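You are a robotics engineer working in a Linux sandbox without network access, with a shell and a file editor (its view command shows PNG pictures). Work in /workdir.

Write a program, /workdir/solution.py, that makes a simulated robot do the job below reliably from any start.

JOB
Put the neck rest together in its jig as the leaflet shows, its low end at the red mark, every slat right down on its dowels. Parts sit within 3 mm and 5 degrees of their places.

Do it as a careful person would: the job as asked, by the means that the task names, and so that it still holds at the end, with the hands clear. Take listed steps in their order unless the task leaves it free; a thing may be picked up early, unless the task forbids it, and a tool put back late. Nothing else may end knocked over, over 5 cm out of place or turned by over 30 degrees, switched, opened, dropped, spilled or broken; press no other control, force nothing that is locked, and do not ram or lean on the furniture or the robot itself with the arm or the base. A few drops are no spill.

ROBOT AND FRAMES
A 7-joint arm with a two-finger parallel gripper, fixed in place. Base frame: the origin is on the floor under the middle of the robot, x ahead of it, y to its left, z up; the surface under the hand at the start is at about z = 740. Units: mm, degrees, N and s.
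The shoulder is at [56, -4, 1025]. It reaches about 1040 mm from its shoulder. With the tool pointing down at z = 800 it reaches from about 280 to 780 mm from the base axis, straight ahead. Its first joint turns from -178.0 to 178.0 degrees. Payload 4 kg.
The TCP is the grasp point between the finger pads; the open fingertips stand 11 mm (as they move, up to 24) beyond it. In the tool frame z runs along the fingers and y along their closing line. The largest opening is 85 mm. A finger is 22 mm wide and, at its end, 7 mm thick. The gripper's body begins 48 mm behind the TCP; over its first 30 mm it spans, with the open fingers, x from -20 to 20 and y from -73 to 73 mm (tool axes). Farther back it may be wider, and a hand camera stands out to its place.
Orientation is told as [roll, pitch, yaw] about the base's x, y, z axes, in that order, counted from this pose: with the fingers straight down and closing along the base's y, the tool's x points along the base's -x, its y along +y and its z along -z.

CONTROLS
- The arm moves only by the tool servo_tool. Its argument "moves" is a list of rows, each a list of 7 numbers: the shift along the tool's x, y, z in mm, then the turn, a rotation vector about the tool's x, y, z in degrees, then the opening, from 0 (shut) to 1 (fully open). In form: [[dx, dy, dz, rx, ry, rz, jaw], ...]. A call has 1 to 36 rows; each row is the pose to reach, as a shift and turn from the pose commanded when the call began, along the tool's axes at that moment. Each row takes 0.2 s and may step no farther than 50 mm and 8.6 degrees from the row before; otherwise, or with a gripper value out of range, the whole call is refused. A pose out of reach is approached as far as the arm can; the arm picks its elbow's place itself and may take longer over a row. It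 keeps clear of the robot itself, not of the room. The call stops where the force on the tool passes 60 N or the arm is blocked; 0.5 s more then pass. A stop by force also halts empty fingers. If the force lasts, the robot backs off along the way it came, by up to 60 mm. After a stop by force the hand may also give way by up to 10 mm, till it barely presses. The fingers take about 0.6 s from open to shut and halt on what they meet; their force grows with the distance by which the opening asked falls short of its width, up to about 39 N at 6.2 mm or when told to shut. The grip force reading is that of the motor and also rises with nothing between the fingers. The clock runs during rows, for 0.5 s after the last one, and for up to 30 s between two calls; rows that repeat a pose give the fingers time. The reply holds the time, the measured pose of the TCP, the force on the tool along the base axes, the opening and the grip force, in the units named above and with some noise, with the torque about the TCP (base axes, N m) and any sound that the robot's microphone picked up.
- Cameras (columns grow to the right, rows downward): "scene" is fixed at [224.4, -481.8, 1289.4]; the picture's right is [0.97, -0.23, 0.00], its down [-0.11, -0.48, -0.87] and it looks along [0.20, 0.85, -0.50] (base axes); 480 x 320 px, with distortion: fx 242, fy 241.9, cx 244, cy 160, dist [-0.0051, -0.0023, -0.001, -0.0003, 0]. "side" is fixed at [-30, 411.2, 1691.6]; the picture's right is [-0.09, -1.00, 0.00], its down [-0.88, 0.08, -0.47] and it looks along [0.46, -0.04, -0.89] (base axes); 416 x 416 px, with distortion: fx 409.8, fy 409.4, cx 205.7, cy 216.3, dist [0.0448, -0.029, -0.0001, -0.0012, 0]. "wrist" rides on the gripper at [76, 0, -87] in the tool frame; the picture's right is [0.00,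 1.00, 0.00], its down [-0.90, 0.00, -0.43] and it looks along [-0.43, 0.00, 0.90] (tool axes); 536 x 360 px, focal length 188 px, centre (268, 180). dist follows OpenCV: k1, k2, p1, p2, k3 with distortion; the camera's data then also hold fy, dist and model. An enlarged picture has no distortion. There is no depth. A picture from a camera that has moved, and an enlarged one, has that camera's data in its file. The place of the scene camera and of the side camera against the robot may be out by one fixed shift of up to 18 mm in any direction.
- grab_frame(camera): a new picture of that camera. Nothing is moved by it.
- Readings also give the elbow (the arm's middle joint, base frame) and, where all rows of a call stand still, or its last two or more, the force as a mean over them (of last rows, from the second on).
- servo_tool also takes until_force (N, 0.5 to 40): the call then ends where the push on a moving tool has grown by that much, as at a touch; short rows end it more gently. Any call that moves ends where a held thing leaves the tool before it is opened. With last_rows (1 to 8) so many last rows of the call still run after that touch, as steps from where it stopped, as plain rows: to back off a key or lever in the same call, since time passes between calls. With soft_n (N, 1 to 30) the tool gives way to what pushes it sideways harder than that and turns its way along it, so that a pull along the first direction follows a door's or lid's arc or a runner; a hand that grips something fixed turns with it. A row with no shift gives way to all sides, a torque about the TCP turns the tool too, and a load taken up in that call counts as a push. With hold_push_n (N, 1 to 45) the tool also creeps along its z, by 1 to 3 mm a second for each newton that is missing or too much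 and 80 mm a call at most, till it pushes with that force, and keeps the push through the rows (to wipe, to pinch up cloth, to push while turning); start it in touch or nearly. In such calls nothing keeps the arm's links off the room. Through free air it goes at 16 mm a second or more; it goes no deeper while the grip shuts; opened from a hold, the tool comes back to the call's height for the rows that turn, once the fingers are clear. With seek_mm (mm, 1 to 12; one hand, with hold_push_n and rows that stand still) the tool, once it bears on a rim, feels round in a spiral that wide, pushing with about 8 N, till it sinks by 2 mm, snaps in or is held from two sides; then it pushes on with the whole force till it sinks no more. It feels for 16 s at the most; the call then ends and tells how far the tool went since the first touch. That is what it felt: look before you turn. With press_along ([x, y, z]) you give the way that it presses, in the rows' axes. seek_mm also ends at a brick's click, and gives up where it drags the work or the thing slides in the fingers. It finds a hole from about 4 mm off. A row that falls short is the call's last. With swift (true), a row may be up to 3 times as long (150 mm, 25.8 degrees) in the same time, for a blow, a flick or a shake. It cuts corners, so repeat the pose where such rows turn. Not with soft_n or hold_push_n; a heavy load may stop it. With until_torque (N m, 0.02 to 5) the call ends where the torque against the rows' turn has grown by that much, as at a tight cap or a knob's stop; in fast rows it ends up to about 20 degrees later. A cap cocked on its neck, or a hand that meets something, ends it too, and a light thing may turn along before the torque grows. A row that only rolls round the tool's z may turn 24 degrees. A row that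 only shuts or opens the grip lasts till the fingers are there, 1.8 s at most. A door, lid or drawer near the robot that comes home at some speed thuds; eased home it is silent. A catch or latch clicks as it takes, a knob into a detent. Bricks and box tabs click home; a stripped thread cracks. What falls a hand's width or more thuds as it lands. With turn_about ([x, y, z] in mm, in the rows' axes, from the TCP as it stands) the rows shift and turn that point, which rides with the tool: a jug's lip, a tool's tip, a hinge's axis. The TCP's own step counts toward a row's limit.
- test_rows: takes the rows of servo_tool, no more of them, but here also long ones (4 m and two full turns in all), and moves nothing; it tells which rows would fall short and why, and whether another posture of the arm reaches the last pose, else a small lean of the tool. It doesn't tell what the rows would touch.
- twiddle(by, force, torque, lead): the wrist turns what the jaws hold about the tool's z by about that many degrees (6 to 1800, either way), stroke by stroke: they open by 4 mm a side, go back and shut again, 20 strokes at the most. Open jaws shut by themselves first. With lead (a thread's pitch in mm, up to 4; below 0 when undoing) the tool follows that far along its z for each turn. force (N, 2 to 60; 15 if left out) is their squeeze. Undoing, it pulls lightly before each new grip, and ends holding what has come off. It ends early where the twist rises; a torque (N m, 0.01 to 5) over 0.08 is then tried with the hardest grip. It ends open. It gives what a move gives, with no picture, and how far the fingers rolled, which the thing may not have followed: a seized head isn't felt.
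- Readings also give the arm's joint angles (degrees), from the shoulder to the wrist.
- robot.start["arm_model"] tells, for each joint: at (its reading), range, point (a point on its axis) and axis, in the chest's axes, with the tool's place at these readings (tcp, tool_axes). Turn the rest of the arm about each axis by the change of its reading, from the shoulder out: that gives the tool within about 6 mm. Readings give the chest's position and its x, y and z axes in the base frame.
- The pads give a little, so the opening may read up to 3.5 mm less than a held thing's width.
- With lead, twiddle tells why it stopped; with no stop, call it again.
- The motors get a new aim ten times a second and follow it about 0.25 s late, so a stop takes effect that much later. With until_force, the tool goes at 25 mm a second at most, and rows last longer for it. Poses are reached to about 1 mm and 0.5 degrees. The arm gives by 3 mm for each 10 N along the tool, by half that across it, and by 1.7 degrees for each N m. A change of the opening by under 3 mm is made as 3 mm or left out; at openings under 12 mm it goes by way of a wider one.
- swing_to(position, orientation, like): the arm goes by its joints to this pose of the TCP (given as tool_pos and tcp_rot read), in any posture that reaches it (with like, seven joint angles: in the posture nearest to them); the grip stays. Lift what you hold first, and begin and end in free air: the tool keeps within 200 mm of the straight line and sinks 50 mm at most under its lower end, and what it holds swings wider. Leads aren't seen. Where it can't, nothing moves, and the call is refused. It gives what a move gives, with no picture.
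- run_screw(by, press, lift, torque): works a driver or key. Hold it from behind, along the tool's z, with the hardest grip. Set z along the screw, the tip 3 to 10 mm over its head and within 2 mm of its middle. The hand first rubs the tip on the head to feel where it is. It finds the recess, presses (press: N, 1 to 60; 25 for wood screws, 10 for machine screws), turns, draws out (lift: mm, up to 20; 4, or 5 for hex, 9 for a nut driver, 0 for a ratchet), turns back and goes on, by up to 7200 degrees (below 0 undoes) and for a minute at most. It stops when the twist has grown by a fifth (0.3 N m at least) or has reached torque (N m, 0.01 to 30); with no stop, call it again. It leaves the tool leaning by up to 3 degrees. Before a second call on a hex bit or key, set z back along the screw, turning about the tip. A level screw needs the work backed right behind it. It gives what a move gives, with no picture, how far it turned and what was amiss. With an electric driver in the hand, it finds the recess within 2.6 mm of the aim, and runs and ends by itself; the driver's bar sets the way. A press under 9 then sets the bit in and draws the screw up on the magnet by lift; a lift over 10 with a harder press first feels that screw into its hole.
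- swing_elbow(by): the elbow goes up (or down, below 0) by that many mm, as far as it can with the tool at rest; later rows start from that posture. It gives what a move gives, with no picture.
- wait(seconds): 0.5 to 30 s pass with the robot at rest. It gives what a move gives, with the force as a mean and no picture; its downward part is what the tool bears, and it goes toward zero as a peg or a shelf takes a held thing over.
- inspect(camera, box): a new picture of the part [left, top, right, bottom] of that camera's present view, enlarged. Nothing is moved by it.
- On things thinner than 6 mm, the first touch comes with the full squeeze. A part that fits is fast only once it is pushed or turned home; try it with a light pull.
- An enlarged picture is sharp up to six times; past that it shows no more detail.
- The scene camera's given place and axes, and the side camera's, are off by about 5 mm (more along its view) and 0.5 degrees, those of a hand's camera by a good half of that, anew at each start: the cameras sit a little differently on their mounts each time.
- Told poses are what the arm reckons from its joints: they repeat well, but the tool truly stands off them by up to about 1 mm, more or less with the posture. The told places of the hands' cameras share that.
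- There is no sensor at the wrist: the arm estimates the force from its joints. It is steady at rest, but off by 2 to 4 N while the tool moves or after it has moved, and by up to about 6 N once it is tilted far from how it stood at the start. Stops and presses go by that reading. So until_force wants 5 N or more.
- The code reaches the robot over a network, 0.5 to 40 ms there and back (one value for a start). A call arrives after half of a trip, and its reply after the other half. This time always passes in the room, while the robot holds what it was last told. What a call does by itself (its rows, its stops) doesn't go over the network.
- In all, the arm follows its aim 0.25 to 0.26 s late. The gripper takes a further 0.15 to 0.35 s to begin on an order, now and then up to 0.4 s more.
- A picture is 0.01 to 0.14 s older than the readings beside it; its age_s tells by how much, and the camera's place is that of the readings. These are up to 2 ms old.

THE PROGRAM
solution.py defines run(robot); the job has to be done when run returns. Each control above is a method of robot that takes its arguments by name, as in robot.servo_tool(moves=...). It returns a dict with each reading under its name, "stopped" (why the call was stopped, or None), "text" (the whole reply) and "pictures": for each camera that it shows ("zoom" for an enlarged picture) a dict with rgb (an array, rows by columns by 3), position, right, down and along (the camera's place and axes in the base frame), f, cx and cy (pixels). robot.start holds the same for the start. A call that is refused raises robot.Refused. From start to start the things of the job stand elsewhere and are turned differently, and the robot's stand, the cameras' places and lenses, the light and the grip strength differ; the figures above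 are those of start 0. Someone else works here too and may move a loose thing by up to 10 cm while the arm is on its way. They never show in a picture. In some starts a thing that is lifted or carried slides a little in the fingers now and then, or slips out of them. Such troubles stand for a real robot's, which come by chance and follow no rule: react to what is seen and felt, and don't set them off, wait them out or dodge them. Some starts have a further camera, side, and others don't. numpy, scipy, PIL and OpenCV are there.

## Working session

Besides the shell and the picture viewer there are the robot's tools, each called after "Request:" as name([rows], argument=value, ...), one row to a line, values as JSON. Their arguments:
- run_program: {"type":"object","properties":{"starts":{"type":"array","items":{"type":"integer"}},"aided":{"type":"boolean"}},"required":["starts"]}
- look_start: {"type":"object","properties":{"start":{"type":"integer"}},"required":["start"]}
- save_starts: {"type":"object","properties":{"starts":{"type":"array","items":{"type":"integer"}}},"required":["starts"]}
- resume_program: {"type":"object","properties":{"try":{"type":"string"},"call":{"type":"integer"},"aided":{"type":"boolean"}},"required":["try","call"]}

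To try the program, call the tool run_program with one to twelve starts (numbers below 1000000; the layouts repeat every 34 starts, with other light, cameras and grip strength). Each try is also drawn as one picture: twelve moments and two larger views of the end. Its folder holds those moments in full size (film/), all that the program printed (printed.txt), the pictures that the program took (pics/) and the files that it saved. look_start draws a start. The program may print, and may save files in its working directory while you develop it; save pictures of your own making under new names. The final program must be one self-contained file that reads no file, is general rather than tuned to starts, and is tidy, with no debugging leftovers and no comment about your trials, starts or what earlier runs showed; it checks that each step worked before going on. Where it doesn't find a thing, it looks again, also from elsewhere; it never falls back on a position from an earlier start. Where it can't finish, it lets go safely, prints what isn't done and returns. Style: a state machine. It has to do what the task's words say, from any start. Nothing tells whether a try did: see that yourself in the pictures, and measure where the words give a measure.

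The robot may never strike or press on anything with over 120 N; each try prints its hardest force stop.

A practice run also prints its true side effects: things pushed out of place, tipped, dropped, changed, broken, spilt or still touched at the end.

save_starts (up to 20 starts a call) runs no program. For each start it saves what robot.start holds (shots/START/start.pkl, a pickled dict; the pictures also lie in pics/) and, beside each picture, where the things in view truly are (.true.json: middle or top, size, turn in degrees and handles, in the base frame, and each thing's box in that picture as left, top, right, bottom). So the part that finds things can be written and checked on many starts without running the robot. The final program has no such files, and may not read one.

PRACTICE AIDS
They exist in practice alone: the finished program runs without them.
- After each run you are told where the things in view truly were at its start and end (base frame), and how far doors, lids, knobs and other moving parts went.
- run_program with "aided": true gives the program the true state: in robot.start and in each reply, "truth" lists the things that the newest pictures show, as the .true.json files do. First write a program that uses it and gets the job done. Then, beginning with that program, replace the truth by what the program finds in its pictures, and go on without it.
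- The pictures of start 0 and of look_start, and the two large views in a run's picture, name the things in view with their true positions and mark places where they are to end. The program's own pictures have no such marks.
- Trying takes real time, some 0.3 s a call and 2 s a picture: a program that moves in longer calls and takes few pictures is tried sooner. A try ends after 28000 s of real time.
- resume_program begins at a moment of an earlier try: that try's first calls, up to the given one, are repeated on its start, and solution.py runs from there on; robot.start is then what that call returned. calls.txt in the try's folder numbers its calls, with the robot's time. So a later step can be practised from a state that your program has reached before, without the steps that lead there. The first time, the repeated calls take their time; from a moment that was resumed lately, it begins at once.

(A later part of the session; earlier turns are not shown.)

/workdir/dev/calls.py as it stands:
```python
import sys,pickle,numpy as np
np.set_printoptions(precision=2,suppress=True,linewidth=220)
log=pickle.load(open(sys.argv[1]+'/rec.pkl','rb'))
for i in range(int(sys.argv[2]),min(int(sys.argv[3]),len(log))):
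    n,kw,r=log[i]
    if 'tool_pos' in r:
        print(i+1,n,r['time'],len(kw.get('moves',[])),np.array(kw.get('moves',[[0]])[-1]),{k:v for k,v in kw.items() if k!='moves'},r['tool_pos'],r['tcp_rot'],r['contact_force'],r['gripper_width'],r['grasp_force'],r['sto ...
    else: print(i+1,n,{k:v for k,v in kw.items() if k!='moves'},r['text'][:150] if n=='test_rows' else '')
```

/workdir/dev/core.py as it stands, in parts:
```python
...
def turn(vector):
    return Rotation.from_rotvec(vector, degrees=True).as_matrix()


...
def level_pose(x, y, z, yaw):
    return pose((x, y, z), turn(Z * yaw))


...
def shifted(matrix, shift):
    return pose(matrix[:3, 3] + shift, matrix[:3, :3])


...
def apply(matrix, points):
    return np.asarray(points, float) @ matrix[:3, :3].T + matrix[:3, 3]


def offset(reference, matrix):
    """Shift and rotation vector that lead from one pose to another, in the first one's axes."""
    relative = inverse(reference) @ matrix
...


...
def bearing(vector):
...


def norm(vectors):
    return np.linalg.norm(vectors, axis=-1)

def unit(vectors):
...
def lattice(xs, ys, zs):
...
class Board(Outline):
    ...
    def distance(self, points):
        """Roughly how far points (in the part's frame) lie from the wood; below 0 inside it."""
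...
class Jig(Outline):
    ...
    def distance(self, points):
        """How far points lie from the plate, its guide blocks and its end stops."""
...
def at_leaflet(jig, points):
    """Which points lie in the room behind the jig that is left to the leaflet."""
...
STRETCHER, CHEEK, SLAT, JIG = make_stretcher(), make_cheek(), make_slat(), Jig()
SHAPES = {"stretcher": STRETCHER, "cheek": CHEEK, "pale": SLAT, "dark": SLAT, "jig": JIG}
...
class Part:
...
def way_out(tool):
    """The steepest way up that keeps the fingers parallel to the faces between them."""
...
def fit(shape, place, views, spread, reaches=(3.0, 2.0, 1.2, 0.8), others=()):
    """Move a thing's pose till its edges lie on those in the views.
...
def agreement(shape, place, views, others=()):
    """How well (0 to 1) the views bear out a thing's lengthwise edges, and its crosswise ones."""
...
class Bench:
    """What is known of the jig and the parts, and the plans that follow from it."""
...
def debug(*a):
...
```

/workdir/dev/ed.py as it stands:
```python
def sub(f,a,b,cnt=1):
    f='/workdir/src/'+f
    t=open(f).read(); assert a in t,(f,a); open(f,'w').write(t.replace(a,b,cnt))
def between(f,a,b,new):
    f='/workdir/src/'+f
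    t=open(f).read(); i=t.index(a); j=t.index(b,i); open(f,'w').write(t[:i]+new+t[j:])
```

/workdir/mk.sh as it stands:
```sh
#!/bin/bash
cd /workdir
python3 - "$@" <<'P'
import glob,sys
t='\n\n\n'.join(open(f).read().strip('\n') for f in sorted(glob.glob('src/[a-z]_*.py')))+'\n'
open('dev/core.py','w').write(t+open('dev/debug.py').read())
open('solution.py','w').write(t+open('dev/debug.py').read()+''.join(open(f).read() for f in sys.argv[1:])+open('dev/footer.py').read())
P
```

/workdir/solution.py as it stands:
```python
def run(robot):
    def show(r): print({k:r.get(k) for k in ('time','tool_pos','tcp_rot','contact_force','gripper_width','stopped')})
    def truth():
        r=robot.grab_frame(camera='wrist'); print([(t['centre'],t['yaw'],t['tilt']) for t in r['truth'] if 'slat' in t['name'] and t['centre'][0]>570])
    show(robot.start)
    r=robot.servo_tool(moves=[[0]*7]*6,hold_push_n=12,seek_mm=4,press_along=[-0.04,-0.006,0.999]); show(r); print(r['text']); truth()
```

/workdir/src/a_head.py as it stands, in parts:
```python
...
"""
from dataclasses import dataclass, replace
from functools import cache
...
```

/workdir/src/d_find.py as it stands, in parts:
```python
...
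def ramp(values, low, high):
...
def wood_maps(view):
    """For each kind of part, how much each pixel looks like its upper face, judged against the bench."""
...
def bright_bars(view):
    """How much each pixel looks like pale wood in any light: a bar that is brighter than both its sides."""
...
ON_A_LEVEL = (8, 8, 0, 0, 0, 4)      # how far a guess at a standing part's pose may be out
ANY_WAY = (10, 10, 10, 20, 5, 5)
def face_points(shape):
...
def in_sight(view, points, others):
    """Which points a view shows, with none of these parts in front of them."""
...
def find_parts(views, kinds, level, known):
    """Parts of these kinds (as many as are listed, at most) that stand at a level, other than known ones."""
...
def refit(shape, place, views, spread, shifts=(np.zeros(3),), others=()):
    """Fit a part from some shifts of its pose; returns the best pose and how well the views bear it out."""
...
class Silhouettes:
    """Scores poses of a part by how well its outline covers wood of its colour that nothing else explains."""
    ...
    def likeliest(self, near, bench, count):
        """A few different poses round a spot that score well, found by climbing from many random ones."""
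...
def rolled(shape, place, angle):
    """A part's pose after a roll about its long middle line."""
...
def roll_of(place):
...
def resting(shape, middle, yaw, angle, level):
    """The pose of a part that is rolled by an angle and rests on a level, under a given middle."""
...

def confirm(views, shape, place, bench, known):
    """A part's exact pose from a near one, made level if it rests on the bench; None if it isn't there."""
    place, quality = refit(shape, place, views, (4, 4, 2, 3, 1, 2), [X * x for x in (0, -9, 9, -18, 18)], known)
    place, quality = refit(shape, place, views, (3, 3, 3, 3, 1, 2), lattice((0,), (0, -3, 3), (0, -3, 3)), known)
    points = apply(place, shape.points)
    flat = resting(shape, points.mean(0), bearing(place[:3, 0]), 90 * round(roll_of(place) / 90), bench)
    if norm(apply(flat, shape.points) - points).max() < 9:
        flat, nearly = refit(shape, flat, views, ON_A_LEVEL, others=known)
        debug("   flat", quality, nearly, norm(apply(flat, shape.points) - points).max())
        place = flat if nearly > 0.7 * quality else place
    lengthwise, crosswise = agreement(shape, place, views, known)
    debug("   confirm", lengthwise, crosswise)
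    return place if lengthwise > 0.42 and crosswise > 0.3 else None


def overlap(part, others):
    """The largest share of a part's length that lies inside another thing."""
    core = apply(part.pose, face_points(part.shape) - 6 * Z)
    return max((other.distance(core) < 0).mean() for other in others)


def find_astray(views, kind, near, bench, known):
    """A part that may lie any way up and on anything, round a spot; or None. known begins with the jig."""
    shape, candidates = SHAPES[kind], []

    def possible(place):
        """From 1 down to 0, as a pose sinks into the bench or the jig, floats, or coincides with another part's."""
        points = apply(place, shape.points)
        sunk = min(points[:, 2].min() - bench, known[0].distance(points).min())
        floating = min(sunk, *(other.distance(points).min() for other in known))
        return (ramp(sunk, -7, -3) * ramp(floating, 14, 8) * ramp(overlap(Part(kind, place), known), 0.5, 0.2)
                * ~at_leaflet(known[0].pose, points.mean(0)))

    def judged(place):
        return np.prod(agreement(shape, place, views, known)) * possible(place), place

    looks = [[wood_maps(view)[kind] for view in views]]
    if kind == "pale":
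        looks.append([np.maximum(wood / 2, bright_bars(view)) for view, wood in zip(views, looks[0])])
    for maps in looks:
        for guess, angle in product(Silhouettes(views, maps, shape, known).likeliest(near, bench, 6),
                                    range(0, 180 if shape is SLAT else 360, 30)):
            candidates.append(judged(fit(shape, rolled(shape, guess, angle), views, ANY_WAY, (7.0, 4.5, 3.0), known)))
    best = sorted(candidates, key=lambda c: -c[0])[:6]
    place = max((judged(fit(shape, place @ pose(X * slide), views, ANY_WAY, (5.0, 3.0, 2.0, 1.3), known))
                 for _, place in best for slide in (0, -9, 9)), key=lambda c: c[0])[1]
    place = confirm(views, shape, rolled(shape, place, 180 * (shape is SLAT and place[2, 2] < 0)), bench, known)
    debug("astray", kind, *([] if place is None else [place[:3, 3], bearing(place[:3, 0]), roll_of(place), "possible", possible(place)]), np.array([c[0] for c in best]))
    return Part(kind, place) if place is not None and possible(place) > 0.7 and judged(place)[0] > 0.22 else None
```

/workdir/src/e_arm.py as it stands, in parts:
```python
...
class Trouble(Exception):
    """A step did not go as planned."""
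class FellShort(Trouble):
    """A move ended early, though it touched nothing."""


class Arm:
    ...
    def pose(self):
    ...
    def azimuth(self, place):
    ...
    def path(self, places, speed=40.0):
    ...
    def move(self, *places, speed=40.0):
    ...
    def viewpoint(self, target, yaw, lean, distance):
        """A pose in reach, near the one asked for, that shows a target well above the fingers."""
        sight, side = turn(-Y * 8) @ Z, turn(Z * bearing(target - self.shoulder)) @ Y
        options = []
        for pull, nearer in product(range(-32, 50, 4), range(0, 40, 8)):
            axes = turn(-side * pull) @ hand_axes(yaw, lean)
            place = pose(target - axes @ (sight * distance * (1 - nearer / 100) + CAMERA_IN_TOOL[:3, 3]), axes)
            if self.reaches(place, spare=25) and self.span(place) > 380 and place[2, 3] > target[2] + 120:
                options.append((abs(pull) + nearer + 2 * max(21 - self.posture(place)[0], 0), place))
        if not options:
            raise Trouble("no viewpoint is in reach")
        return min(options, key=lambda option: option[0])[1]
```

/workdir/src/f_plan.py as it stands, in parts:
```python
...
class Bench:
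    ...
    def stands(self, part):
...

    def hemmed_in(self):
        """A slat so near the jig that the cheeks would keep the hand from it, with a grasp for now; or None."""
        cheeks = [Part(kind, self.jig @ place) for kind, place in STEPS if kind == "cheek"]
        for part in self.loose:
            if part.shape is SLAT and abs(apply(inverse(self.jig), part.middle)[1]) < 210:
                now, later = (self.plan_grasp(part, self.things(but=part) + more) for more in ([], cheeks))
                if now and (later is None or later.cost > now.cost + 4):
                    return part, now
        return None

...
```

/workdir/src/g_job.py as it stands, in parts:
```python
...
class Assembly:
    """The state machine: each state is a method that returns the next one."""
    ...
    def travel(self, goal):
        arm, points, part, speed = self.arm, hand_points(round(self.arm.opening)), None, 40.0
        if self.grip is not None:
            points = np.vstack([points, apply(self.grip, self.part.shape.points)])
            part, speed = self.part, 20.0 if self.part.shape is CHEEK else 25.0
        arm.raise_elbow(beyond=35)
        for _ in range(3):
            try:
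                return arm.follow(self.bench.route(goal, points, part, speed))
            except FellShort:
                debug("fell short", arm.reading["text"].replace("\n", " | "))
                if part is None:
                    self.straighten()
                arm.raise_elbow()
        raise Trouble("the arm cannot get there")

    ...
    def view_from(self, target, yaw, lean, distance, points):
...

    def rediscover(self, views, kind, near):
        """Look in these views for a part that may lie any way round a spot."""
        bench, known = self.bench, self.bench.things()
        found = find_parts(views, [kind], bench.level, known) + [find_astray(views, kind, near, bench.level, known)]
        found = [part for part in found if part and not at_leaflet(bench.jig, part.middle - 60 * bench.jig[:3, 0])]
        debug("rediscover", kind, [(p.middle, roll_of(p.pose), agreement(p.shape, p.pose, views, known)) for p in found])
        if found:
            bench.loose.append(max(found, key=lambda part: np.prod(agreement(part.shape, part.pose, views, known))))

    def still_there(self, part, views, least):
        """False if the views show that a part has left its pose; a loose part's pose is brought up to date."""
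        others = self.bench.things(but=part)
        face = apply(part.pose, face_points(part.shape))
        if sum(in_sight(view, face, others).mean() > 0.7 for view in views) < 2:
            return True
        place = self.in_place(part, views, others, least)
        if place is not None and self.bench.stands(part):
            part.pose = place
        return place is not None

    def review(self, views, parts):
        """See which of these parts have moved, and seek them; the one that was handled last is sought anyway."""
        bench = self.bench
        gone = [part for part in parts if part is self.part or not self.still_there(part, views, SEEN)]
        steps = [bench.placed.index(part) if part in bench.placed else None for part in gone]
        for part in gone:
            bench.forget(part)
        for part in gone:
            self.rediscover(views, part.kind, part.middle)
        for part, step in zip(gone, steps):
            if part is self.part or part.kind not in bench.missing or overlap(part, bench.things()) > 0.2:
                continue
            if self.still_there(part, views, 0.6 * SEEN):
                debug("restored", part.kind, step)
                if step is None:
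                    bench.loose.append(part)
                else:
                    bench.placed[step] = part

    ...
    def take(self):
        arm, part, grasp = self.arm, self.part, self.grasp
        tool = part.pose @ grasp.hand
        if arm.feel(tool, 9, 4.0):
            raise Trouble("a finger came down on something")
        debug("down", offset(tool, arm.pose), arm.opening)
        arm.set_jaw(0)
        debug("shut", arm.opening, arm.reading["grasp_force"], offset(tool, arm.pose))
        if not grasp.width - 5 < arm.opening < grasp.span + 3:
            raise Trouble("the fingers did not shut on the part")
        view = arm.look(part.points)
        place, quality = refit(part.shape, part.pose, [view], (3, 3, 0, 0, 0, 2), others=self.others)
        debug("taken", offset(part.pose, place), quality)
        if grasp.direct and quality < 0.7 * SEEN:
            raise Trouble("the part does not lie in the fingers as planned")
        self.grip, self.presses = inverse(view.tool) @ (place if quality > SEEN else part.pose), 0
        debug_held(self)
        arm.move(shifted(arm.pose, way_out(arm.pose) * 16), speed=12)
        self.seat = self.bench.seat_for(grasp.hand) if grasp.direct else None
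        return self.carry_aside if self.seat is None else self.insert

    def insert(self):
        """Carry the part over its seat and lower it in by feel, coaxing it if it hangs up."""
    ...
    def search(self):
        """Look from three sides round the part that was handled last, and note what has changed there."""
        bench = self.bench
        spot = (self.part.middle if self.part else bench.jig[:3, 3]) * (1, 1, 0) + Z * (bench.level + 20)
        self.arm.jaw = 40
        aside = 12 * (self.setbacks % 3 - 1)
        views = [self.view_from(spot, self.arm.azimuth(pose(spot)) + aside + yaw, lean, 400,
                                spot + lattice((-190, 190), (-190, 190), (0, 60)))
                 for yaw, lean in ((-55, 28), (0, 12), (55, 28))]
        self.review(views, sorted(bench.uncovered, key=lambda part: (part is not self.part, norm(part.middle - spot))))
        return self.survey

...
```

```bash
cd /workdir && python3 - <<'P'
import sys; sys.path.insert(0,'dev')
from ed import *
t=open('src/d_find.py').read()
i=t.index('def confirm(')
t=t[:i]+'''def overlap(part, others):
    """The largest share of a part's length that lies inside another thing."""
    core = apply(part.pose, face_points(part.shape) - 6 * Z)
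    return max((other.distance(core) < 0).mean() for other in others)


def possible(part, bench, known):
    """From 1 down to 0, as a part sinks into the bench or the jig, floats, or coincides with another."""
    points = part.points
    sunk = min(points[:, 2].min() - bench, known[0].distance(points).min())
    floating = min(sunk, *(other.distance(points).min() for other in known))
    return (ramp(sunk, -7, -3) * ramp(floating, 14, 8) * ramp(overlap(part, known), 0.5, 0.2)
            * ~at_leaflet(known[0].pose, part.middle - 60 * known[0].pose[:3, 0]))


def evidence(part, views, known):
    return np.prod(agreement(part.shape, part.pose, views, [other for other in known if other is not part]))


def confirm(views, kind, place, bench, known):
    """The part near a pose, made level if it rests on the bench; None if it isn't there."""
    shape = SHAPES[kind]
    place, quality = refit(shape, place, views, (4, 4, 2, 3, 1, 2), [X * x for x in (0, -9, 9, -18, 18)], known)
    place, quality = refit(shape, place, views, (3, 3, 3, 3, 1, 2), lattice((0,), (0, -3, 3), (0, -3, 3)), known)
    points = apply(place, shape.points)
    flat = resting(shape, points.mean(0), bearing(place[:3, 0]), 90 * round(roll_of(place) / 90), bench)
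    if norm(apply(flat, shape.points) - points).max() < 9:
        flat, nearly = refit(shape, flat, views, ON_A_LEVEL, others=known)
        debug("   flat", quality, nearly, norm(apply(flat, shape.points) - points).max())
        place = flat if nearly > 0.7 * quality else place
    part, (lengthwise, crosswise) = Part(kind, place), agreement(shape, place, views, known)
    debug("   confirm", lengthwise, crosswise, possible(part, bench, known))
    return part if lengthwise > 0.42 and crosswise > 0.3 and possible(part, bench, known) > 0.7 else None


def find_astray(views, kind, near, bench, known):
    """A part that may lie any way up and on anything, round a spot; or None. known begins with the jig."""
    shape, candidates = SHAPES[kind], []

    def judged(guess, reaches):
        part = Part(kind, fit(shape, guess, views, ANY_WAY, reaches, known))
        return evidence(part, views, known) * possible(part, bench, known), part.pose

    looks = [[wood_maps(view)[kind] for view in views]]
    if kind == "pale":
        looks.append([np.maximum(wood / 2, bright_bars(view)) for view, wood in zip(views, looks[0])])
    for maps in looks:
        for guess, angle in product(Silhouettes(views, maps, shape, known).likeliest(near, bench, 6),
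                                    range(0, 180 if shape is SLAT else 360, 30)):
            candidates.append(judged(rolled(shape, guess, angle), (7.0, 4.5, 3.0)))
    best = sorted(candidates, key=lambda c: -c[0])[:6]
    place = max((judged(place @ pose(X * slide), (5.0, 3.0, 2.0, 1.3)) for _, place in best for slide in (0, -9, 9)),
                key=lambda c: c[0])[1]
    part = confirm(views, kind, rolled(shape, place, 180 * (shape is SLAT and place[2, 2] < 0)), bench, known)
    debug("astray", kind, *([] if part is None else [part.pose[:3, 3], bearing(part.pose[:3, 0]), roll_of(part.pose), evidence(part, views, known)]), np.array([c[0] for c in best]))
    if part is None:
        return None
    # A known part that this one would hide must not be seen better than it.
    rivals = [evidence(other, views, known) for other in known[1:] if
              np.mean([in_sight(view, apply(other.pose, face_points(other.shape)), [part]) for view in views]) < 0.4
              and other.distance(part.points).min() < 5]
    return part if evidence(part, views, known) > max([0.2] + rivals) else None
'''
open('src/d_find.py','w').write(t)
between('g_job.py','    def rediscover(','    def still_there','''    def rediscover(self, views, kind, near, guess=None):
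        """Look in these views for a part that may lie any way round a spot, or else close to a guessed pose."""
        bench, known = self.bench, self.bench.things()
        found = find_parts(views, [kind], bench.level, known) + [find_astray(views, kind, near, bench.level, known)]
        if guess is not None:
            found.append(confirm(views, kind, guess, bench.level, known))
        found = [part for part in found if part and possible(part, bench.level, known) > 0.7]
        debug("rediscover", kind, [(p.middle, round(roll_of(p.pose)), round(evidence(p, views, known), 2)) for p in found])
        if found:
            bench.loose.append(max(found, key=lambda part: evidence(part, views, known) + 0.05 * bench.stands(part)))

''')
sub('g_job.py','self.rediscover(views, part.kind, part.middle)','self.rediscover(views, part.kind, part.middle, part.pose)')
between('g_job.py','''        views = [self.view_from(spot, self.arm.azimuth''','''        self.review(views, sorted''','''        views = []
        for yaw, lean in ((-55, 28), (0, 12), (55, 28), (-25, 20), (25, 20)):
            if len(views) < 3:
                with suppress(FellShort):
                    views.append(self.view_from(spot, self.arm.azimuth(pose(spot)) + aside + yaw, lean, 400,
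                                                spot + lattice((-190, 190), (-190, 190), (0, 60))))
        if len(views) < 2:
            raise Trouble("too few viewpoints are in reach")
''')
sub('g_job.py','''        raise Trouble("the arm cannot get there")''','''        raise FellShort("the arm cannot get there")''')
sub('e_arm.py','''raise Trouble("no viewpoint is in reach")''','''raise FellShort("no viewpoint is in reach")''')
sub('e_arm.py','"""A move ended early, though it touched nothing."""','"""The arm could not get to a pose, though it touched nothing."""')
sub('a_head.py','from dataclasses','from contextlib import suppress\nfrom dataclasses')
# lift out
sub('g_job.py','''        arm.move(shifted(arm.pose, way_out(arm.pose) * 16), speed=12)
        self.seat =''','''        lift = way_out(arm.pose) * 16
        slide = self.bench.slide_out(part, lift)
        debug("slide", slide)
        arm.move(*(shifted(arm.pose, shift) for shift in [slide] * slide.any() + [slide + lift]), speed=12)
        self.seat =''')
sub('f_plan.py','''    def hemmed_in(self):''','''    def slide_out(self, part, lift):
        """The shift along its length that a part needs before it can be lifted past what overhangs it."""
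        things, along = self.things(but=part), unit(part.pose[:3, 0] * (1, 1, 0))

        def room(shifts):
            return min(thing.distance(part.points + shift).min() for thing in things for shift in shifts)

        def cost(slide):
            sideways = room(np.linspace(3 * Z, slide + 3 * Z, 6))
            upward = room([slide + lift + Z * rise for rise in range(0, 90, 8)])
            return norm(slide) / 50 + max(-2 - sideways, 0) * slide.any() + max(-2 - upward, 0) * 2

        return min((along * length for length in (0, -20, 20, -40, 40, -70, 70)), key=cost)

    def hemmed_in(self):''')
P
cat dev/reg.py; ./mk.sh; python3 dev/plan_all.py 2>&1 | cut -c1-150 | grep -E "noview|Error|rror"
```

```text
from load import *
import core,time
core.debug=lambda *a:None
N={'stretcher':'stretcher','cheek':'cheek','pale':'pale','dark':'dark'}
for f in sorted(sum((glob.glob(a) for a in sys.argv[1:]),[])):
    vs,kind,near,level,known,res,b,T=case(f)
    T=[t for t in T if kind in t['name'] and all(norm(apply(k.pose,Z*k.shape.height/2)-t['centre'])>6 for k in known if k.kind==kind)]
    t0=time.time(); p=find_astray(vs,kind,near,level,known); t0=time.time()-t0
    err=None if p is None else round(min([norm(apply(p.pose,Z*p.shape.height/2)-t['centre']) for t in T]+[999]),1)
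    g=None
    if p and b.placed.count(None): g=b.plan_grasp(p,b.things())
    print(f[5:],'truth',[(t['centre'],t['tilt']) for t in T[:1]],'old',res is not None,'err',err,p and round(np.prod(agreement(p.shape,p.pose,vs,known)),2),g and (g.taken_at,round(g.cost),g.direct),f'{t0:.1f}s',flush=True)
```

```bash
cd /workdir && python3 - <<'P'
import sys; sys.path.insert(0,'dev')
from ed import *
sub('d_find.py','~at_leaflet(known[0].pose, part.middle - 60 * known[0].pose[:3, 0]))','~at_leaflet(known[0].pose, part.middle))')
P
cat > dev/miss_main.py <<'P'


# ---- forced aiming errors (development only)
_seat_for = Bench.seat_for
_take = Assembly.take
_rng = np.random.default_rng(5)
def _bad_take(self):
    nxt = _take(self)
    if self.seat is not None:
        true, a = self.seat, _rng.uniform(0, 360)
        self._true = true
        self.seat = true @ level_pose(*(turn(Z * a) @ X * 2.6)[:2], 0, _rng.normal(0, 0.5))
        debug('AIM OFF', offset(true, self.seat))
    return nxt
_bad_take.__name__ = 'take'
Assembly.take = _bad_take
_press = Assembly.press
def _fix_press(self):
    self.part.pose = self.seat = self._true
    return _press(self)
_fix_press.__name__ = 'press'
Assembly.press = _fix_press
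P
./mk.sh dev/miss_main.py; (timeout 560 python3 dev/reg.py 'runs/024_start14/astray_3[0-5]*.pkl' 'runs/023_start17/astray_3[0-3]*.pkl' | cut -c1-200)
```

```text
023_start17/astray_306_pale.pkl truth [([494.0, 421.0, 841.0], 54)] old False err 2.3 0.38 (-65, 32, False) 10.1s
023_start17/astray_310_pale.pkl truth [([494.0, 421.0, 841.0], 54)] old False err None None None 6.7s
023_start17/astray_314_pale.pkl truth [([494.0, 421.0, 841.0], 54)] old False err None None None 6.9s
023_start17/astray_318_pale.pkl truth [([494.0, 421.0, 841.0], 54)] old False err None None None 7.2s
023_start17/astray_322_pale.pkl truth [([494.0, 421.0, 841.0], 54)] old False err None None None 6.8s
023_start17/astray_327_pale.pkl truth [([494.0, 421.0, 841.0], 54)] old False err None None None 6.5s
023_start17/astray_331_pale.pkl truth [([494.0, 421.0, 841.0], 54)] old False err None None None 7.6s
023_start17/astray_335_pale.pkl truth [([494.0, 421.0, 841.0], 54)] old True err 32.7 0.2 (0, 29, False) 7.5s
024_start14/astray_334_pale.pkl truth [([346.0, -100.0, 792.0], 5)] old False err None None None 11.0s
024_start14/astray_338_pale.pkl truth [([346.0, -100.0, 792.0], 5)] old False err None None None 7.3s
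024_start14/astray_342_pale.pkl truth [([346.0, -100.0, 792.0], 5)] old False err None None None 6.9s
024_start14/astray_346_pale.pkl truth [([346.0, -100.0, 792.0], 5)] old False err None None None 7.2s
024_start14/astray_351_pale.pkl truth [([346.0, -100.0, 792.0], 5)] old False err None None None 7.0s
024_start14/astray_357_pale.pkl truth [([346.0, -100.0, 792.0], 5)] old True err None None None 7.3s
```

Request:
run_program(starts=[10,5,27], aided=true)

```text
start 10: the program crashed; ended at 78 s after 36 calls; force stops 0; side effects: wj stretcher0 is still touched; picture: runs/026_start10/film.png
truly, at the start (base frame, mm): notched stretcher middle [419.0, 29.0, 754.0], turned -3.0 degrees; notched stretcher middle [487.0, 78.0, 754.0], turned -3.0 degrees; dowelled cheek middle [470.0, 244.0, 793.0], turned -87.0 degrees; dowelled cheek middle [471.0, 338.0, 793.0], turned -98.0 degrees; pale drilled slat middle [502.0, -326.0, 747.0], turned -167.0 degrees; dark drilled slat middle [510.0, -544.0, 747.0], turned -6.0 degrees; pale drilled slat middle [534.0, -410.0, 747.0], turned 0.0 degrees; pale drilled slat middle [498.0, -457.0, 747.0], turned -1.0 degrees; pale drilled slat middle [474.0, 126.0, 747.0], turned 1.0 degrees; dark drilled slat middle [443.0, 189.0, 747.0], turned -177.0 degrees; pale drilled slat middle [433.0, -618.0, 747.0], turned 2.0 degrees
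truly, at the end (base frame, mm): notched stretcher middle [419.0, 28.0, 754.0], turned -3.0 degrees; notched stretcher middle [487.0, 78.0, 754.0], turned -3.0 degrees; dowelled cheek middle [470.0, 244.0, 793.0], turned -87.0 degrees; dowelled cheek middle [471.0, 338.0, 793.0], turned -98.0 degrees; pale drilled slat middle [502.0, -326.0, 747.0], turned -167.0 degrees; dark drilled slat middle [510.0, -544.0, 747.0], turned -6.0 degrees; pale drilled slat middle [534.0, -410.0, 747.0], turned 0.0 degrees; pale drilled slat middle [498.0, -457.0, 747.0], turned -1.0 degrees; pale drilled slat middle [474.0, 126.0, 747.0], turned 1.0 degrees; dark drilled slat middle [443.0, 189.0, 747.0], turned -177.0 degrees; pale drilled slat middle [433.0, -618.0, 747.0], turned 2.0 degrees; leaflet middle [796.0, -123.0, 873.0], turned -100.0 degrees
Traceback (most recent call last):
  File "solution.py", line 1781, in run
    _run(rec)
    ~~~~^^^^^
  File "solution.py", line 1724, in run
    Assembly(robot).run()
    ~~~~~~~~~~~~~~~~~~~^^
  File "solution.py", line 1715, in run
    state = self.give_up() if last_try else state()
                                            ~~~~~^^
  File "solution.py", line 1750, in _bad_take
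    nxt = _take(self)
  File "solution.py", line 1564, in take
    arm.move(*(shifted(arm.pose, shift) for shift in [slide] * slide.any() + [slide + lift]), speed=12)
                                                     ~~~~~~~~^~~~~~~~~~~~~
TypeError: can't multiply sequence by non-int of type 'numpy.bool'

start 5: the program crashed; ended at 77 s after 36 calls; force stops 0; side effects: wj stretcher0 is still touched; picture: runs/026_start5/film.png
truly, at the start (base frame, mm): notched stretcher middle [430.0, 16.0, 754.0], turned 0.0 degrees; notched stretcher middle [435.0, 69.0, 754.0], turned -1.0 degrees; dowelled cheek middle [425.0, 240.0, 793.0], turned -88.0 degrees; dowelled cheek middle [461.0, 314.0, 793.0], turned -84.0 degrees; pale drilled slat middle [429.0, -333.0, 747.0], turned -4.0 degrees; dark drilled slat middle [437.0, -515.0, 747.0], turned 178.0 degrees; pale drilled slat middle [499.0, -406.0, 747.0], turned 2.0 degrees; pale drilled slat middle [470.0, -458.0, 747.0], turned 0.0 degrees; pale drilled slat middle [457.0, 128.0, 747.0], turned -2.0 degrees; dark drilled slat middle [470.0, 191.0, 747.0], turned 0.0 degrees; pale drilled slat middle [433.0, -628.0, 747.0], turned 20.0 degrees; leaflet middle [812.0, -44.0, 873.0], turned -88.0 degrees
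truly, at the end (base frame, mm): notched stretcher middle [430.0, 17.0, 754.0], turned 0.0 degrees; notched stretcher middle [435.0, 69.0, 754.0], turned -1.0 degrees; dowelled cheek middle [425.0, 240.0, 793.0], turned -88.0 degrees; dowelled cheek middle [461.0, 314.0, 793.0], turned -84.0 degrees; pale drilled slat middle [429.0, -333.0, 747.0], turned -4.0 degrees; dark drilled slat middle [437.0, -515.0, 747.0], turned 178.0 degrees; pale drilled slat middle [499.0, -406.0, 747.0], turned 2.0 degrees; pale drilled slat middle [470.0, -458.0, 747.0], turned 0.0 degrees; pale drilled slat middle [457.0, 128.0, 747.0], turned -2.0 degrees; dark drilled slat middle [470.0, 191.0, 747.0], turned 0.0 degrees; pale drilled slat middle [433.0, -628.0, 747.0], turned 20.0 degrees; leaflet middle [812.0, -44.0, 873.0], turned -88.0 degrees
Traceback (most recent call last):
  File "solution.py", line 1781, in run
    _run(rec)
    ~~~~^^^^^
  File "solution.py", line 1724, in run
    Assembly(robot).run()
    ~~~~~~~~~~~~~~~~~~~^^
  File "solution.py", line 1715, in run
    state = self.give_up() if last_try else state()
                                            ~~~~~^^
  File "solution.py", line 1750, in _bad_take
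    nxt = _take(self)
  File "solution.py", line 1564, in take
    arm.move(*(shifted(arm.pose, shift) for shift in [slide] * slide.any() + [slide + lift]), speed=12)
                                                     ~~~~~~~~^~~~~~~~~~~~~
TypeError: can't multiply sequence by non-int of type 'numpy.bool'

start 27: the program crashed; ended at 114 s after 49 calls; force stops 0; side effects: wj stretcher0 is still touched; picture: runs/026_start27/film.png
truly, at the start (base frame, mm): notched stretcher middle [254.0, 601.0, 754.0], turned 46.0 degrees; notched stretcher middle [227.0, 628.0, 754.0], turned 43.0 degrees; dowelled cheek middle [134.0, 777.0, 793.0], turned -47.0 degrees; dowelled cheek middle [49.0, 813.0, 793.0], turned -39.0 degrees; pale drilled slat middle [527.0, 339.0, 747.0], turned 41.0 degrees; dark drilled slat middle [693.0, 187.0, 747.0], turned 42.0 degrees; pale drilled slat middle [558.0, 284.0, 747.0], turned 47.0 degrees; pale drilled slat middle [626.0, 253.0, 747.0], turned 43.0 degrees; pale drilled slat middle [190.0, 661.0, 747.0], turned 48.0 degrees; dark drilled slat middle [161.0, 728.0, 747.0], turned 41.0 degrees; pale drilled slat middle [736.0, 142.0, 747.0], turned 46.0 degrees
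truly, at the end (base frame, mm): notched stretcher middle [305.0, 631.0, 754.0], turned 46.0 degrees; notched stretcher middle [227.0, 628.0, 754.0], turned 43.0 degrees; dowelled cheek middle [134.0, 777.0, 793.0], turned -47.0 degrees; dowelled cheek middle [49.0, 813.0, 793.0], turned -39.0 degrees; pale drilled slat middle [527.0, 339.0, 747.0], turned 41.0 degrees; dark drilled slat middle [693.0, 187.0, 747.0], turned 42.0 degrees; pale drilled slat middle [558.0, 284.0, 747.0], turned 47.0 degrees; pale drilled slat middle [626.0, 253.0, 747.0], turned 43.0 degrees; pale drilled slat middle [190.0, 661.0, 747.0], turned 48.0 degrees; dark drilled slat middle [161.0, 728.0, 747.0], turned 41.0 degrees; pale drilled slat middle [736.0, 142.0, 747.0], turned 46.0 degrees; leaflet middle [646.0, 746.0, 873.0], turned -38.0 degrees
In state 'approach': the part is no longer where it was seen
Traceback (most recent call last):
  File "solution.py", line 1781, in run
    _run(rec)
    ~~~~^^^^^
  File "solution.py", line 1724, in run
    Assembly(robot).run()
    ~~~~~~~~~~~~~~~~~~~^^
  File "solution.py", line 1715, in run
    state = self.give_up() if last_try else state()
                                            ~~~~~^^
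  File "solution.py", line 1750, in _bad_take
    nxt = _take(self)
  File "solution.py", line 1564, in take
    arm.move(*(shifted(arm.pose, shift) for shift in [slide] * slide.any() + [slide + lift]), speed=12)
                                                     ~~~~~~~~^~~~~~~~~~~~~
TypeError: can't multiply sequence by non-int of type 'numpy.bool'
```

```bash
cd /workdir && python3 - <<'P'
import sys; sys.path.insert(0,'dev')
from ed import *
sub('g_job.py','''        arm.move(*(shifted(arm.pose, shift) for shift in [slide] * slide.any() + [slide + lift]), speed=12)
''','''        if slide.any():
            arm.move(shifted(arm.pose, slide + 2 * Z), speed=8)
        arm.move(shifted(arm.pose, lift), speed=12)
''')
P
./mk.sh dev/miss_main.py
```

```text
(no output)
```

Request:
run_program(starts=[10,5,27], aided=true)

```text
start 10: the program ran to its end; ended at 8126 s after 1540 calls; force stops 0; side effects: none; picture: runs/027_start10/film.png
truly, at the start (base frame, mm): notched stretcher middle [419.0, 29.0, 754.0], turned -3.0 degrees; notched stretcher middle [487.0, 78.0, 754.0], turned -3.0 degrees; dowelled cheek middle [470.0, 244.0, 793.0], turned -87.0 degrees; dowelled cheek middle [471.0, 338.0, 793.0], turned -98.0 degrees; pale drilled slat middle [502.0, -326.0, 747.0], turned -167.0 degrees; dark drilled slat middle [510.0, -544.0, 747.0], turned -6.0 degrees; pale drilled slat middle [534.0, -410.0, 747.0], turned 0.0 degrees; pale drilled slat middle [498.0, -457.0, 747.0], turned -1.0 degrees; pale drilled slat middle [474.0, 126.0, 747.0], turned 1.0 degrees; dark drilled slat middle [443.0, 189.0, 747.0], turned -177.0 degrees; pale drilled slat middle [433.0, -618.0, 747.0], turned 2.0 degrees
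truly, at the end (base frame, mm): notched stretcher middle [545.0, -151.0, 766.0], turned -90.0 degrees; notched stretcher middle [405.0, -151.0, 766.0], turned -90.0 degrees; dowelled cheek middle [474.0, -51.0, 805.0], turned -90.0 degrees; dowelled cheek middle [474.0, -251.0, 805.0], turned -90.0 degrees; pale drilled slat middle [358.0, -150.0, 793.0], turned 90.0 degrees; dark drilled slat middle [397.0, -151.0, 798.0], turned 90.0 degrees; pale drilled slat middle [509.0, -151.0, 835.0], turned 90.0 degrees; pale drilled slat middle [590.0, -151.0, 851.0], turned -90.0 degrees; pale drilled slat middle [435.0, -151.0, 807.0], turned 90.0 degrees; dark drilled slat middle [548.0, -151.0, 847.0], turned 90.0 degrees; pale drilled slat middle [472.0, -151.0, 820.0], turned 90.0 degrees
In state 'choose': no cheek part is to be seen
In state 'choose': no cheek part is to be seen
In state 'choose': no cheek part is to be seen
In state 'choose': no cheek part is to be seen
In state 'choose': no cheek part is to be seen
In state 'choose': no cheek part is to be seen
In state 'choose': no cheek part is to be seen
In state 'choose': no cheek part is to be seen
In state 'choose': no cheek part is to be seen
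In state 'choose': no cheek part is to be seen
In state 'choose': no cheek part is to be seen
In state 'choose': no cheek part is to be seen
In state 'choose': no cheek part is to be seen
In state 'choose': no cheek part is to be seen
In state 'choose': no cheek part is to be seen
In state 'choose': no cheek part is to be seen
In state 'choose': no cheek part is to be seen
In state 'choose': no cheek part is to be seen
In state 'choose': no cheek part is to be seen
In state 'choose': no cheek part is to be seen
In state 'choose': no cheek part is to be seen
In state 'choose': no cheek part is to be seen
In state 'choose': no cheek part is to be seen
In state 'choose': no cheek part is to be seen
In state 'choose': no cheek part is to be seen

start 5: the program ran to its end; ended at 2247 s after 867 calls; force stops 1, the hardest at 72 N; side effects: none; picture: runs/027_start5/film.png
truly, at the start (base frame, mm): notched stretcher middle [430.0, 16.0, 754.0], turned 0.0 degrees; notched stretcher middle [435.0, 69.0, 754.0], turned -1.0 degrees; dowelled cheek middle [425.0, 240.0, 793.0], turned -88.0 degrees; dowelled cheek middle [461.0, 314.0, 793.0], turned -84.0 degrees; pale drilled slat middle [429.0, -333.0, 747.0], turned -4.0 degrees; dark drilled slat middle [437.0, -515.0, 747.0], turned 178.0 degrees; pale drilled slat middle [499.0, -406.0, 747.0], turned 2.0 degrees; pale drilled slat middle [470.0, -458.0, 747.0], turned 0.0 degrees; pale drilled slat middle [457.0, 128.0, 747.0], turned -2.0 degrees; dark drilled slat middle [470.0, 191.0, 747.0], turned 0.0 degrees; pale drilled slat middle [433.0, -628.0, 747.0], turned 20.0 degrees; leaflet middle [812.0, -44.0, 873.0], turned -88.0 degrees
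truly, at the end (base frame, mm): notched stretcher middle [405.0, -150.0, 766.0], turned -90.0 degrees; notched stretcher middle [545.0, -150.0, 766.0], turned 90.0 degrees; dowelled cheek middle [474.0, -250.0, 805.0], turned -90.0 degrees; dowelled cheek middle [474.0, -50.0, 805.0], turned -90.0 degrees; pale drilled slat middle [358.0, -151.0, 793.0], turned 90.0 degrees; dark drilled slat middle [397.0, -151.0, 798.0], turned 90.0 degrees; pale drilled slat middle [590.0, -149.0, 851.0], turned -90.0 degrees; pale drilled slat middle [509.0, -150.0, 835.0], turned 90.0 degrees; pale drilled slat middle [435.0, -150.0, 807.0], turned 90.0 degrees; dark drilled slat middle [548.0, -150.0, 847.0], turned -90.0 degrees; pale drilled slat middle [472.0, -150.0, 820.0], turned 90.0 degrees
In state 'press': the part is not right down in its place
In state 'take': the fingers did not shut on the part
In state 'take': the part does not lie in the fingers as planned
In state 'press': the part is not right down in its place
In state 'insert': the part does not go into its place
In state 'carry_aside': the hand ran into something
In state 'take': the part does not lie in the fingers as planned
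In state 'insert': the part does not go into its place
In state 'approach': the part is no longer where it was seen
In state 'insert': the part does not go into its place
In state 'approach': the part is no longer where it was seen
In state 'press': the part is not right down in its place

start 27: the program ran to its end; ended at 818 s after 379 calls; force stops 0; side effects: none; picture: runs/027_start27/film.png
truly, at the start (base frame, mm): notched stretcher middle [254.0, 601.0, 754.0], turned 46.0 degrees; notched stretcher middle [227.0, 628.0, 754.0], turned 43.0 degrees; dowelled cheek middle [134.0, 777.0, 793.0], turned -47.0 degrees; dowelled cheek middle [49.0, 813.0, 793.0], turned -39.0 degrees; pale drilled slat middle [527.0, 339.0, 747.0], turned 41.0 degrees; dark drilled slat middle [693.0, 187.0, 747.0], turned 42.0 degrees; pale drilled slat middle [558.0, 284.0, 747.0], turned 47.0 degrees; pale drilled slat middle [626.0, 253.0, 747.0], turned 43.0 degrees; pale drilled slat middle [190.0, 661.0, 747.0], turned 48.0 degrees; dark drilled slat middle [161.0, 728.0, 747.0], turned 41.0 degrees; pale drilled slat middle [736.0, 142.0, 747.0], turned 46.0 degrees
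truly, at the end (base frame, mm): notched stretcher middle [456.0, 526.0, 766.0], turned 135.0 degrees; notched stretcher middle [357.0, 427.0, 766.0], turned 135.0 degrees; dowelled cheek middle [477.0, 406.0, 805.0], turned -45.0 degrees; dowelled cheek middle [336.0, 547.0, 805.0], turned -45.0 degrees; pale drilled slat middle [324.0, 394.0, 793.0], turned 135.0 degrees; dark drilled slat middle [351.0, 422.0, 798.0], turned 135.0 degrees; pale drilled slat middle [378.0, 449.0, 807.0], turned -45.0 degrees; pale drilled slat middle [404.0, 475.0, 820.0], turned 135.0 degrees; pale drilled slat middle [431.0, 501.0, 835.0], turned 135.0 degrees; dark drilled slat middle [459.0, 529.0, 847.0], turned 135.0 degrees; pale drilled slat middle [488.0, 559.0, 851.0], turned 135.0 degrees
In state 'press': the part is not right down in its place
In state 'press': the part is not right down in its place
In state 'verify': the part is not seen in its place
```

```bash
cd /workdir && python3 dev/stat.py 'runs/027*'; grep -E "survey|== step|rediscover|astray" runs/027_start10/debug.txt | cut -c1-330 | head -50; grep survey runs/024_start10/debug.txt | head -1; cat dev/pp.py; python3 dev/calls.py runs/027_start10 20 40 | cut -c1-200
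```

```text
027_start10  0:T8j-2, 1:T3j-2,j0, 2:T13j-1,!choose!choose!choose 2:T13j-1,!choose 2:T12j-0,!choose!choose!choose!choose!choose!choose 2:T14j9,j8,T26j0,j0,!choose!choose!choose 2:T28j14,j14,T14j0,!choose 2:T27j14,j13,T13j0,!choose 2:T14j-1,!choose!choose!choose!choose!choose 2:T28j2,!choose!choose!choose 2:T14j0,!choose 2:T12j-2,!choose 2:0 3: 2:T4j3, 3:T12j-2, 4:T15j0, 5:T14j-1, 6:8 7:8 8:T15j5, 9:T15j-0, 10:T16j1,
027_start27  0:T10j-1, 1:T4j-1, 2:T13j-1, 3:T13j-1, 4:T15j0, 5:9j6, 6:T14j7,P7!press 6:T14j7,P8!press 6:T13j0, 7:T14j7,j7,9j-1,!verify 7:T16j6, 8:T14j5, 9:T13j-0, 10:9j-0,
027_start5  0:T9j-0, 1:T4j-1, 2:T14j-0, 3:T19j12,j11,T14j-2, 4:T15j8,j11,T18j18,j13,T14j-1, 5:T15j8,j8,P9!press 5:!take 5:!take 5:7!press 4:9j2,j6,10j3,j0,9j3,j4,!insert!carry_aside 2:!take 2:T34j27,j29,T29j26,j29,T28j26,j29,!insert 2:!approach 2:T29j29,j28,T27j26,j26,T26j26,j26,!insert 0: 0:T5j-1,j1, 1:T5j-0, 2:!approach 2:T14j7,j1, 3: 3:T14j-0, 4:T15j-0, 5:T15j8,j7,P9!press 5:T14j3, 6:T15j7,j7,8 7:7 8: 8:T15j3, 9:T15j1, 10:T15j0,
[53] survey [('pale', [-3.0, 274.0, -12.0]), ('dark', [-33.0, 337.0, -12.0]), ('stretcher', [-58.0, 177.0, -12.0]), ('stretcher', [9.0, 226.0, -12.0]), ('cheek', [-5.0, 487.0, -12.0]), ('pale', [24.0, -306.0, -12.0]), ('dark', [36.0, -392.0, -12.0]), ('pale', [60.0, -258.0, -12.0]), ('pale', [28.0, -175.0, -12.0]), ('pale', [-41
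[53] == step 0 stretcher [416.43  26.81 739.02] roll -0.0 hand [ 0.84 -0.   32.48] [-0.03  0.   -1.  ] 26.0 5.32 True 0 0
[75] == step 1 stretcher [484.32  75.64 739.02] roll 0.0 hand [ 0.84 -0.   32.48] [-0.03  0.   -1.  ] 26.0 4.54 True 0 0
[98] == step 2 cheek [470.46 336.59 739.02] roll 0.0 hand [17.6   0.   59.22] [ 0.31 -0.   -0.95] 30.0 1.32 True 0 0
[126] astray pale [0.12 0.12 0.12 0.12 0.12 0.11]
[126] rediscover pale []
[130] astray pale [0.11 0.11 0.09 0.09 0.08 0.08]
[130] rediscover pale []
[130] astray cheek [0.26 0.24 0.15 0.14 0.12 0.11]
[130] rediscover cheek []
[134] astray pale [0.15 0.1  0.08 0.07 0.07 0.07]
[134] rediscover pale []
[134] astray cheek [0.01 0.   0.   0.   0.   0.  ]
[134] rediscover cheek []
[140] astray pale [0.07 0.03 0.03 0.03 0.02 0.02]
[140] rediscover pale []
[140] astray cheek [0.16 0.15 0.14 0.13 0.13 0.12]
[140] rediscover cheek []
[144] astray pale [0.15 0.1  0.02 0.02 0.02 0.02]
[144] rediscover pale []
[144] astray cheek [0.08 0.04 0.03 0.03 0.03 0.03]
[144] rediscover cheek []
[150] astray pale [0.06 0.06 0.05 0.05 0.04 0.04]
[150] rediscover pale []
[150] astray cheek [470.57 119.26 783.62] -3.82 111.47 0.14 [0.14 0.13 0.13 0.12 0.11 0.1 ]
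[150] rediscover cheek []
[154] astray pale [0.11 0.11 0.11 0.03 0.03 0.02]
[154] rediscover pale []
[154] astray cheek [0.05 0.03 0.03 0.03 0.03 0.03]
[154] rediscover cheek []
[158] astray pale [0.04 0.04 0.04 0.03 0.03 0.03]
[158] rediscover pale []
[158] astray cheek [0.05 0.04 0.04 0.03 0.03 0.03]
[158] rediscover cheek []
[158] survey [('dark', [-33.0, 337.0, -12.0]), ('pale', [24.0, -306.0, -12.0]), ('dark', [36.0, -392.0, -12.0]), ('pale', [60.0, -258.0, -12.0]), ('pale', [26.0, -176.0, -12.0]), ('pale', [-41.0, -466.0, -12.0])] ['cheek', 'pale']
[169] astray pale [0.09 0.09 0.08 0.08 0.08 0.08]
[169] rediscover pale []
[169] astray cheek [0.24 0.14 0.14 0.14 0.13 0.1 ]
[169] rediscover cheek []
[173] astray pale [0.05 0.05 0.04 0.03 0.02 0.02]
[173] rediscover pale []
[173] astray cheek [0. 0. 0. 0. 0. 0.]
[173] rediscover cheek []
[178] astray pale [0.08 0.04 0.   0.   0.   0.  ]
[178] rediscover pale []
[178] astray cheek [0.15 0.12 0.12 0.11 0.1  0.09]
[178] rediscover cheek []
[182] astray pale [0.02 0.02 0.01 0.01 0.01 0.01]
[182] rediscover pale []
[182] astray cheek [0.12 0.08 0.02 0.01 0.01 0.  ]
[30] survey [('pale', [-3.0, 274.0, -12.0]), ('dark', [-33.0, 337.0, -12.0]), ('stretcher', [-58.0, 177.0, -12.0]), ('stretcher', [10.0, 226.0, -12.0]), ('cheek', [-5.0, 487.0, -12.0]), ('cheek', [-6.0, 393.0, -12.0]), ('pale', [60.0, -258.0, -12.0]), ('dark', [37.0, -392.0, -12.0]), ('pale', [24.0, -306.0, -12.0]), ('pale', [28.0, -175.0, -12.0]), ('pale', [-41.0, -466.0, -12.0])] []
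from load import *
out=[]
for a in sys.argv[1:]:
    d,idx=a.split(':'); log=load('runs/'+d)
    for i in map(int,idx.split(',')):
        while not(log[i-1][0] in('inspect','grab_frame')): i+=1
        r=log[i-1][2]
        im=list(r['pictures'].values())[0]['rgb'][...,::-1].copy(); im=cv2.resize(im,(536,360))
        cv2.putText(im,f'{d}:{i}',(5,15),0,0.5,(255,0,0),1); out.append(im)
out+=[out[0]*0]*(-len(out)%3)
cv2.imwrite('view/a.png',np.vstack([np.hstack(out[i:i+3]) for i in range(0,len(out),3)]))
21 servo_tool 39.7 15 [-9.92  0.   31.09  0.    0.    0.    0.  ] {'until_force': 8} [473.7, -150.0, 777.5] [0.0, 17.7, 179.3] [1.5, 1.7, 0.5] 0.0 29.1 stopped in row 12: the force on the tool changed
22 servo_tool 41.0 4 [  9.12   0.   -28.58   0.     0.     0.     0.  ] {} [474.4, -150.1, 807.3] [0.1, 17.7, 179.4] [0.2, 2.5, -1.7] 0.0 29.1 None
23 servo_tool 47.5 28 [  78.09 -458.57 -338.71   -3.86   -9.48   -1.56    0.47] {} [447.7, 308.2, 1154.8] [4.1, 8.7, -179.2] [1.1, 2.3, -0.6] 40.0 0.1 None
24 inspect {'camera': 'wrist', 'box': [103, 0, 425, 216]} 
25 servo_tool 50.2 11 [ 61.44 159.34  17.44  -0.03  -9.19  -0.15   0.47] {} [511.8, 148.7, 1157.5] [4.2, -0.8, -179.8] [3.3, 2.7, 0.2] 40.0 0.2 None
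26 inspect {'camera': 'wrist', 'box': [103, 0, 423, 214]} 
27 servo_tool 60.0 29 [-112.83  565.39   57.13    4.12   15.78    1.01    0.47] {} [401.1, -419.5, 1141.5] [-0.2, 14.9, 179.8] [1.0, 3.2, 1.8] 40.0 0.1 None
28 inspect {'camera': 'wrist', 'box': [108, 0, 429, 216]} 
29 servo_tool 62.6 10 [-35.56 117.82   1.97  -6.29   5.04  -1.6    0.47] {} [366.9, -537.5, 1130.5] [6.5, 20.0, -178.3] [0.7, 2.2, -0.4] 40.0 0.0 None
30 inspect {'camera': 'wrist', 'box': [102, 0, 423, 216]} 
31 servo_tool 71.8 34 [ 195.17 -913.01  -46.47    5.92   -5.1     1.55    0.47] {} [543.7, 380.2, 1140.1] [0.0, 15.0, 179.5] [0.3, 2.0, -0.2] 40.0 0.0 None
32 servo_tool 73.5 6 [-37.38  30.69 -13.55   0.07  -0.    -0.26   0.47] {} [503.2, 350.3, 1143.4] [0.0, 15.0, -179.9] [1.8, 3.2, 1.3] 40.0 0.1 None
33 inspect {'camera': 'wrist', 'box': [108, 0, 429, 216]} 
34 servo_tool 76.0 10 [ 26.59 141.15   0.39  -1.4   -3.76  -0.03   0.47] {} [529.1, 208.9, 1150.9] [1.4, 11.1, -179.8] [-2.0, 1.9, -0.1] 40.0 0.0 None
35 inspect {'camera': 'wrist', 'box': [106, 0, 427, 216]} 
36 servo_tool 84.7 32 [-52.99 690.32  20.91  -1.32   6.87  -0.1    0.47] {} [478.1, -481.7, 1138.4] [3.0, 17.8, -179.4] [-1.3, 2.1, -0.4] 40.0 0.1 None
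37 inspect {'camera': 'wrist', 'box': [104, 0, 425, 216]} 
38 servo_tool 87.0 9 [-54.31  86.74  18.82  -8.97   7.58  -2.46   0.47] {} [431.3, -569.3, 1108.5] [13.5, 25.2, -175.9] [2.1, 0.1, 0.1] 40.0 0.1 None
39 inspect {'camera': 'wrist', 'box': [98, 0, 419, 216]} 
40 servo_tool 94.6 34 [   1.74 -891.81 -255.55    8.92  -12.98    1.33    0.47] {} [347.1, 354.3, 1146.9] [3.4, 12.4, -179.1] [0.4, 0.2, -0.6] 40.0 0.0 None
```

```bash
cd /workdir && python3 dev/pp.py 027_start10:24,26,33,41 024_start10:24,26
```

```text
(no output)
```

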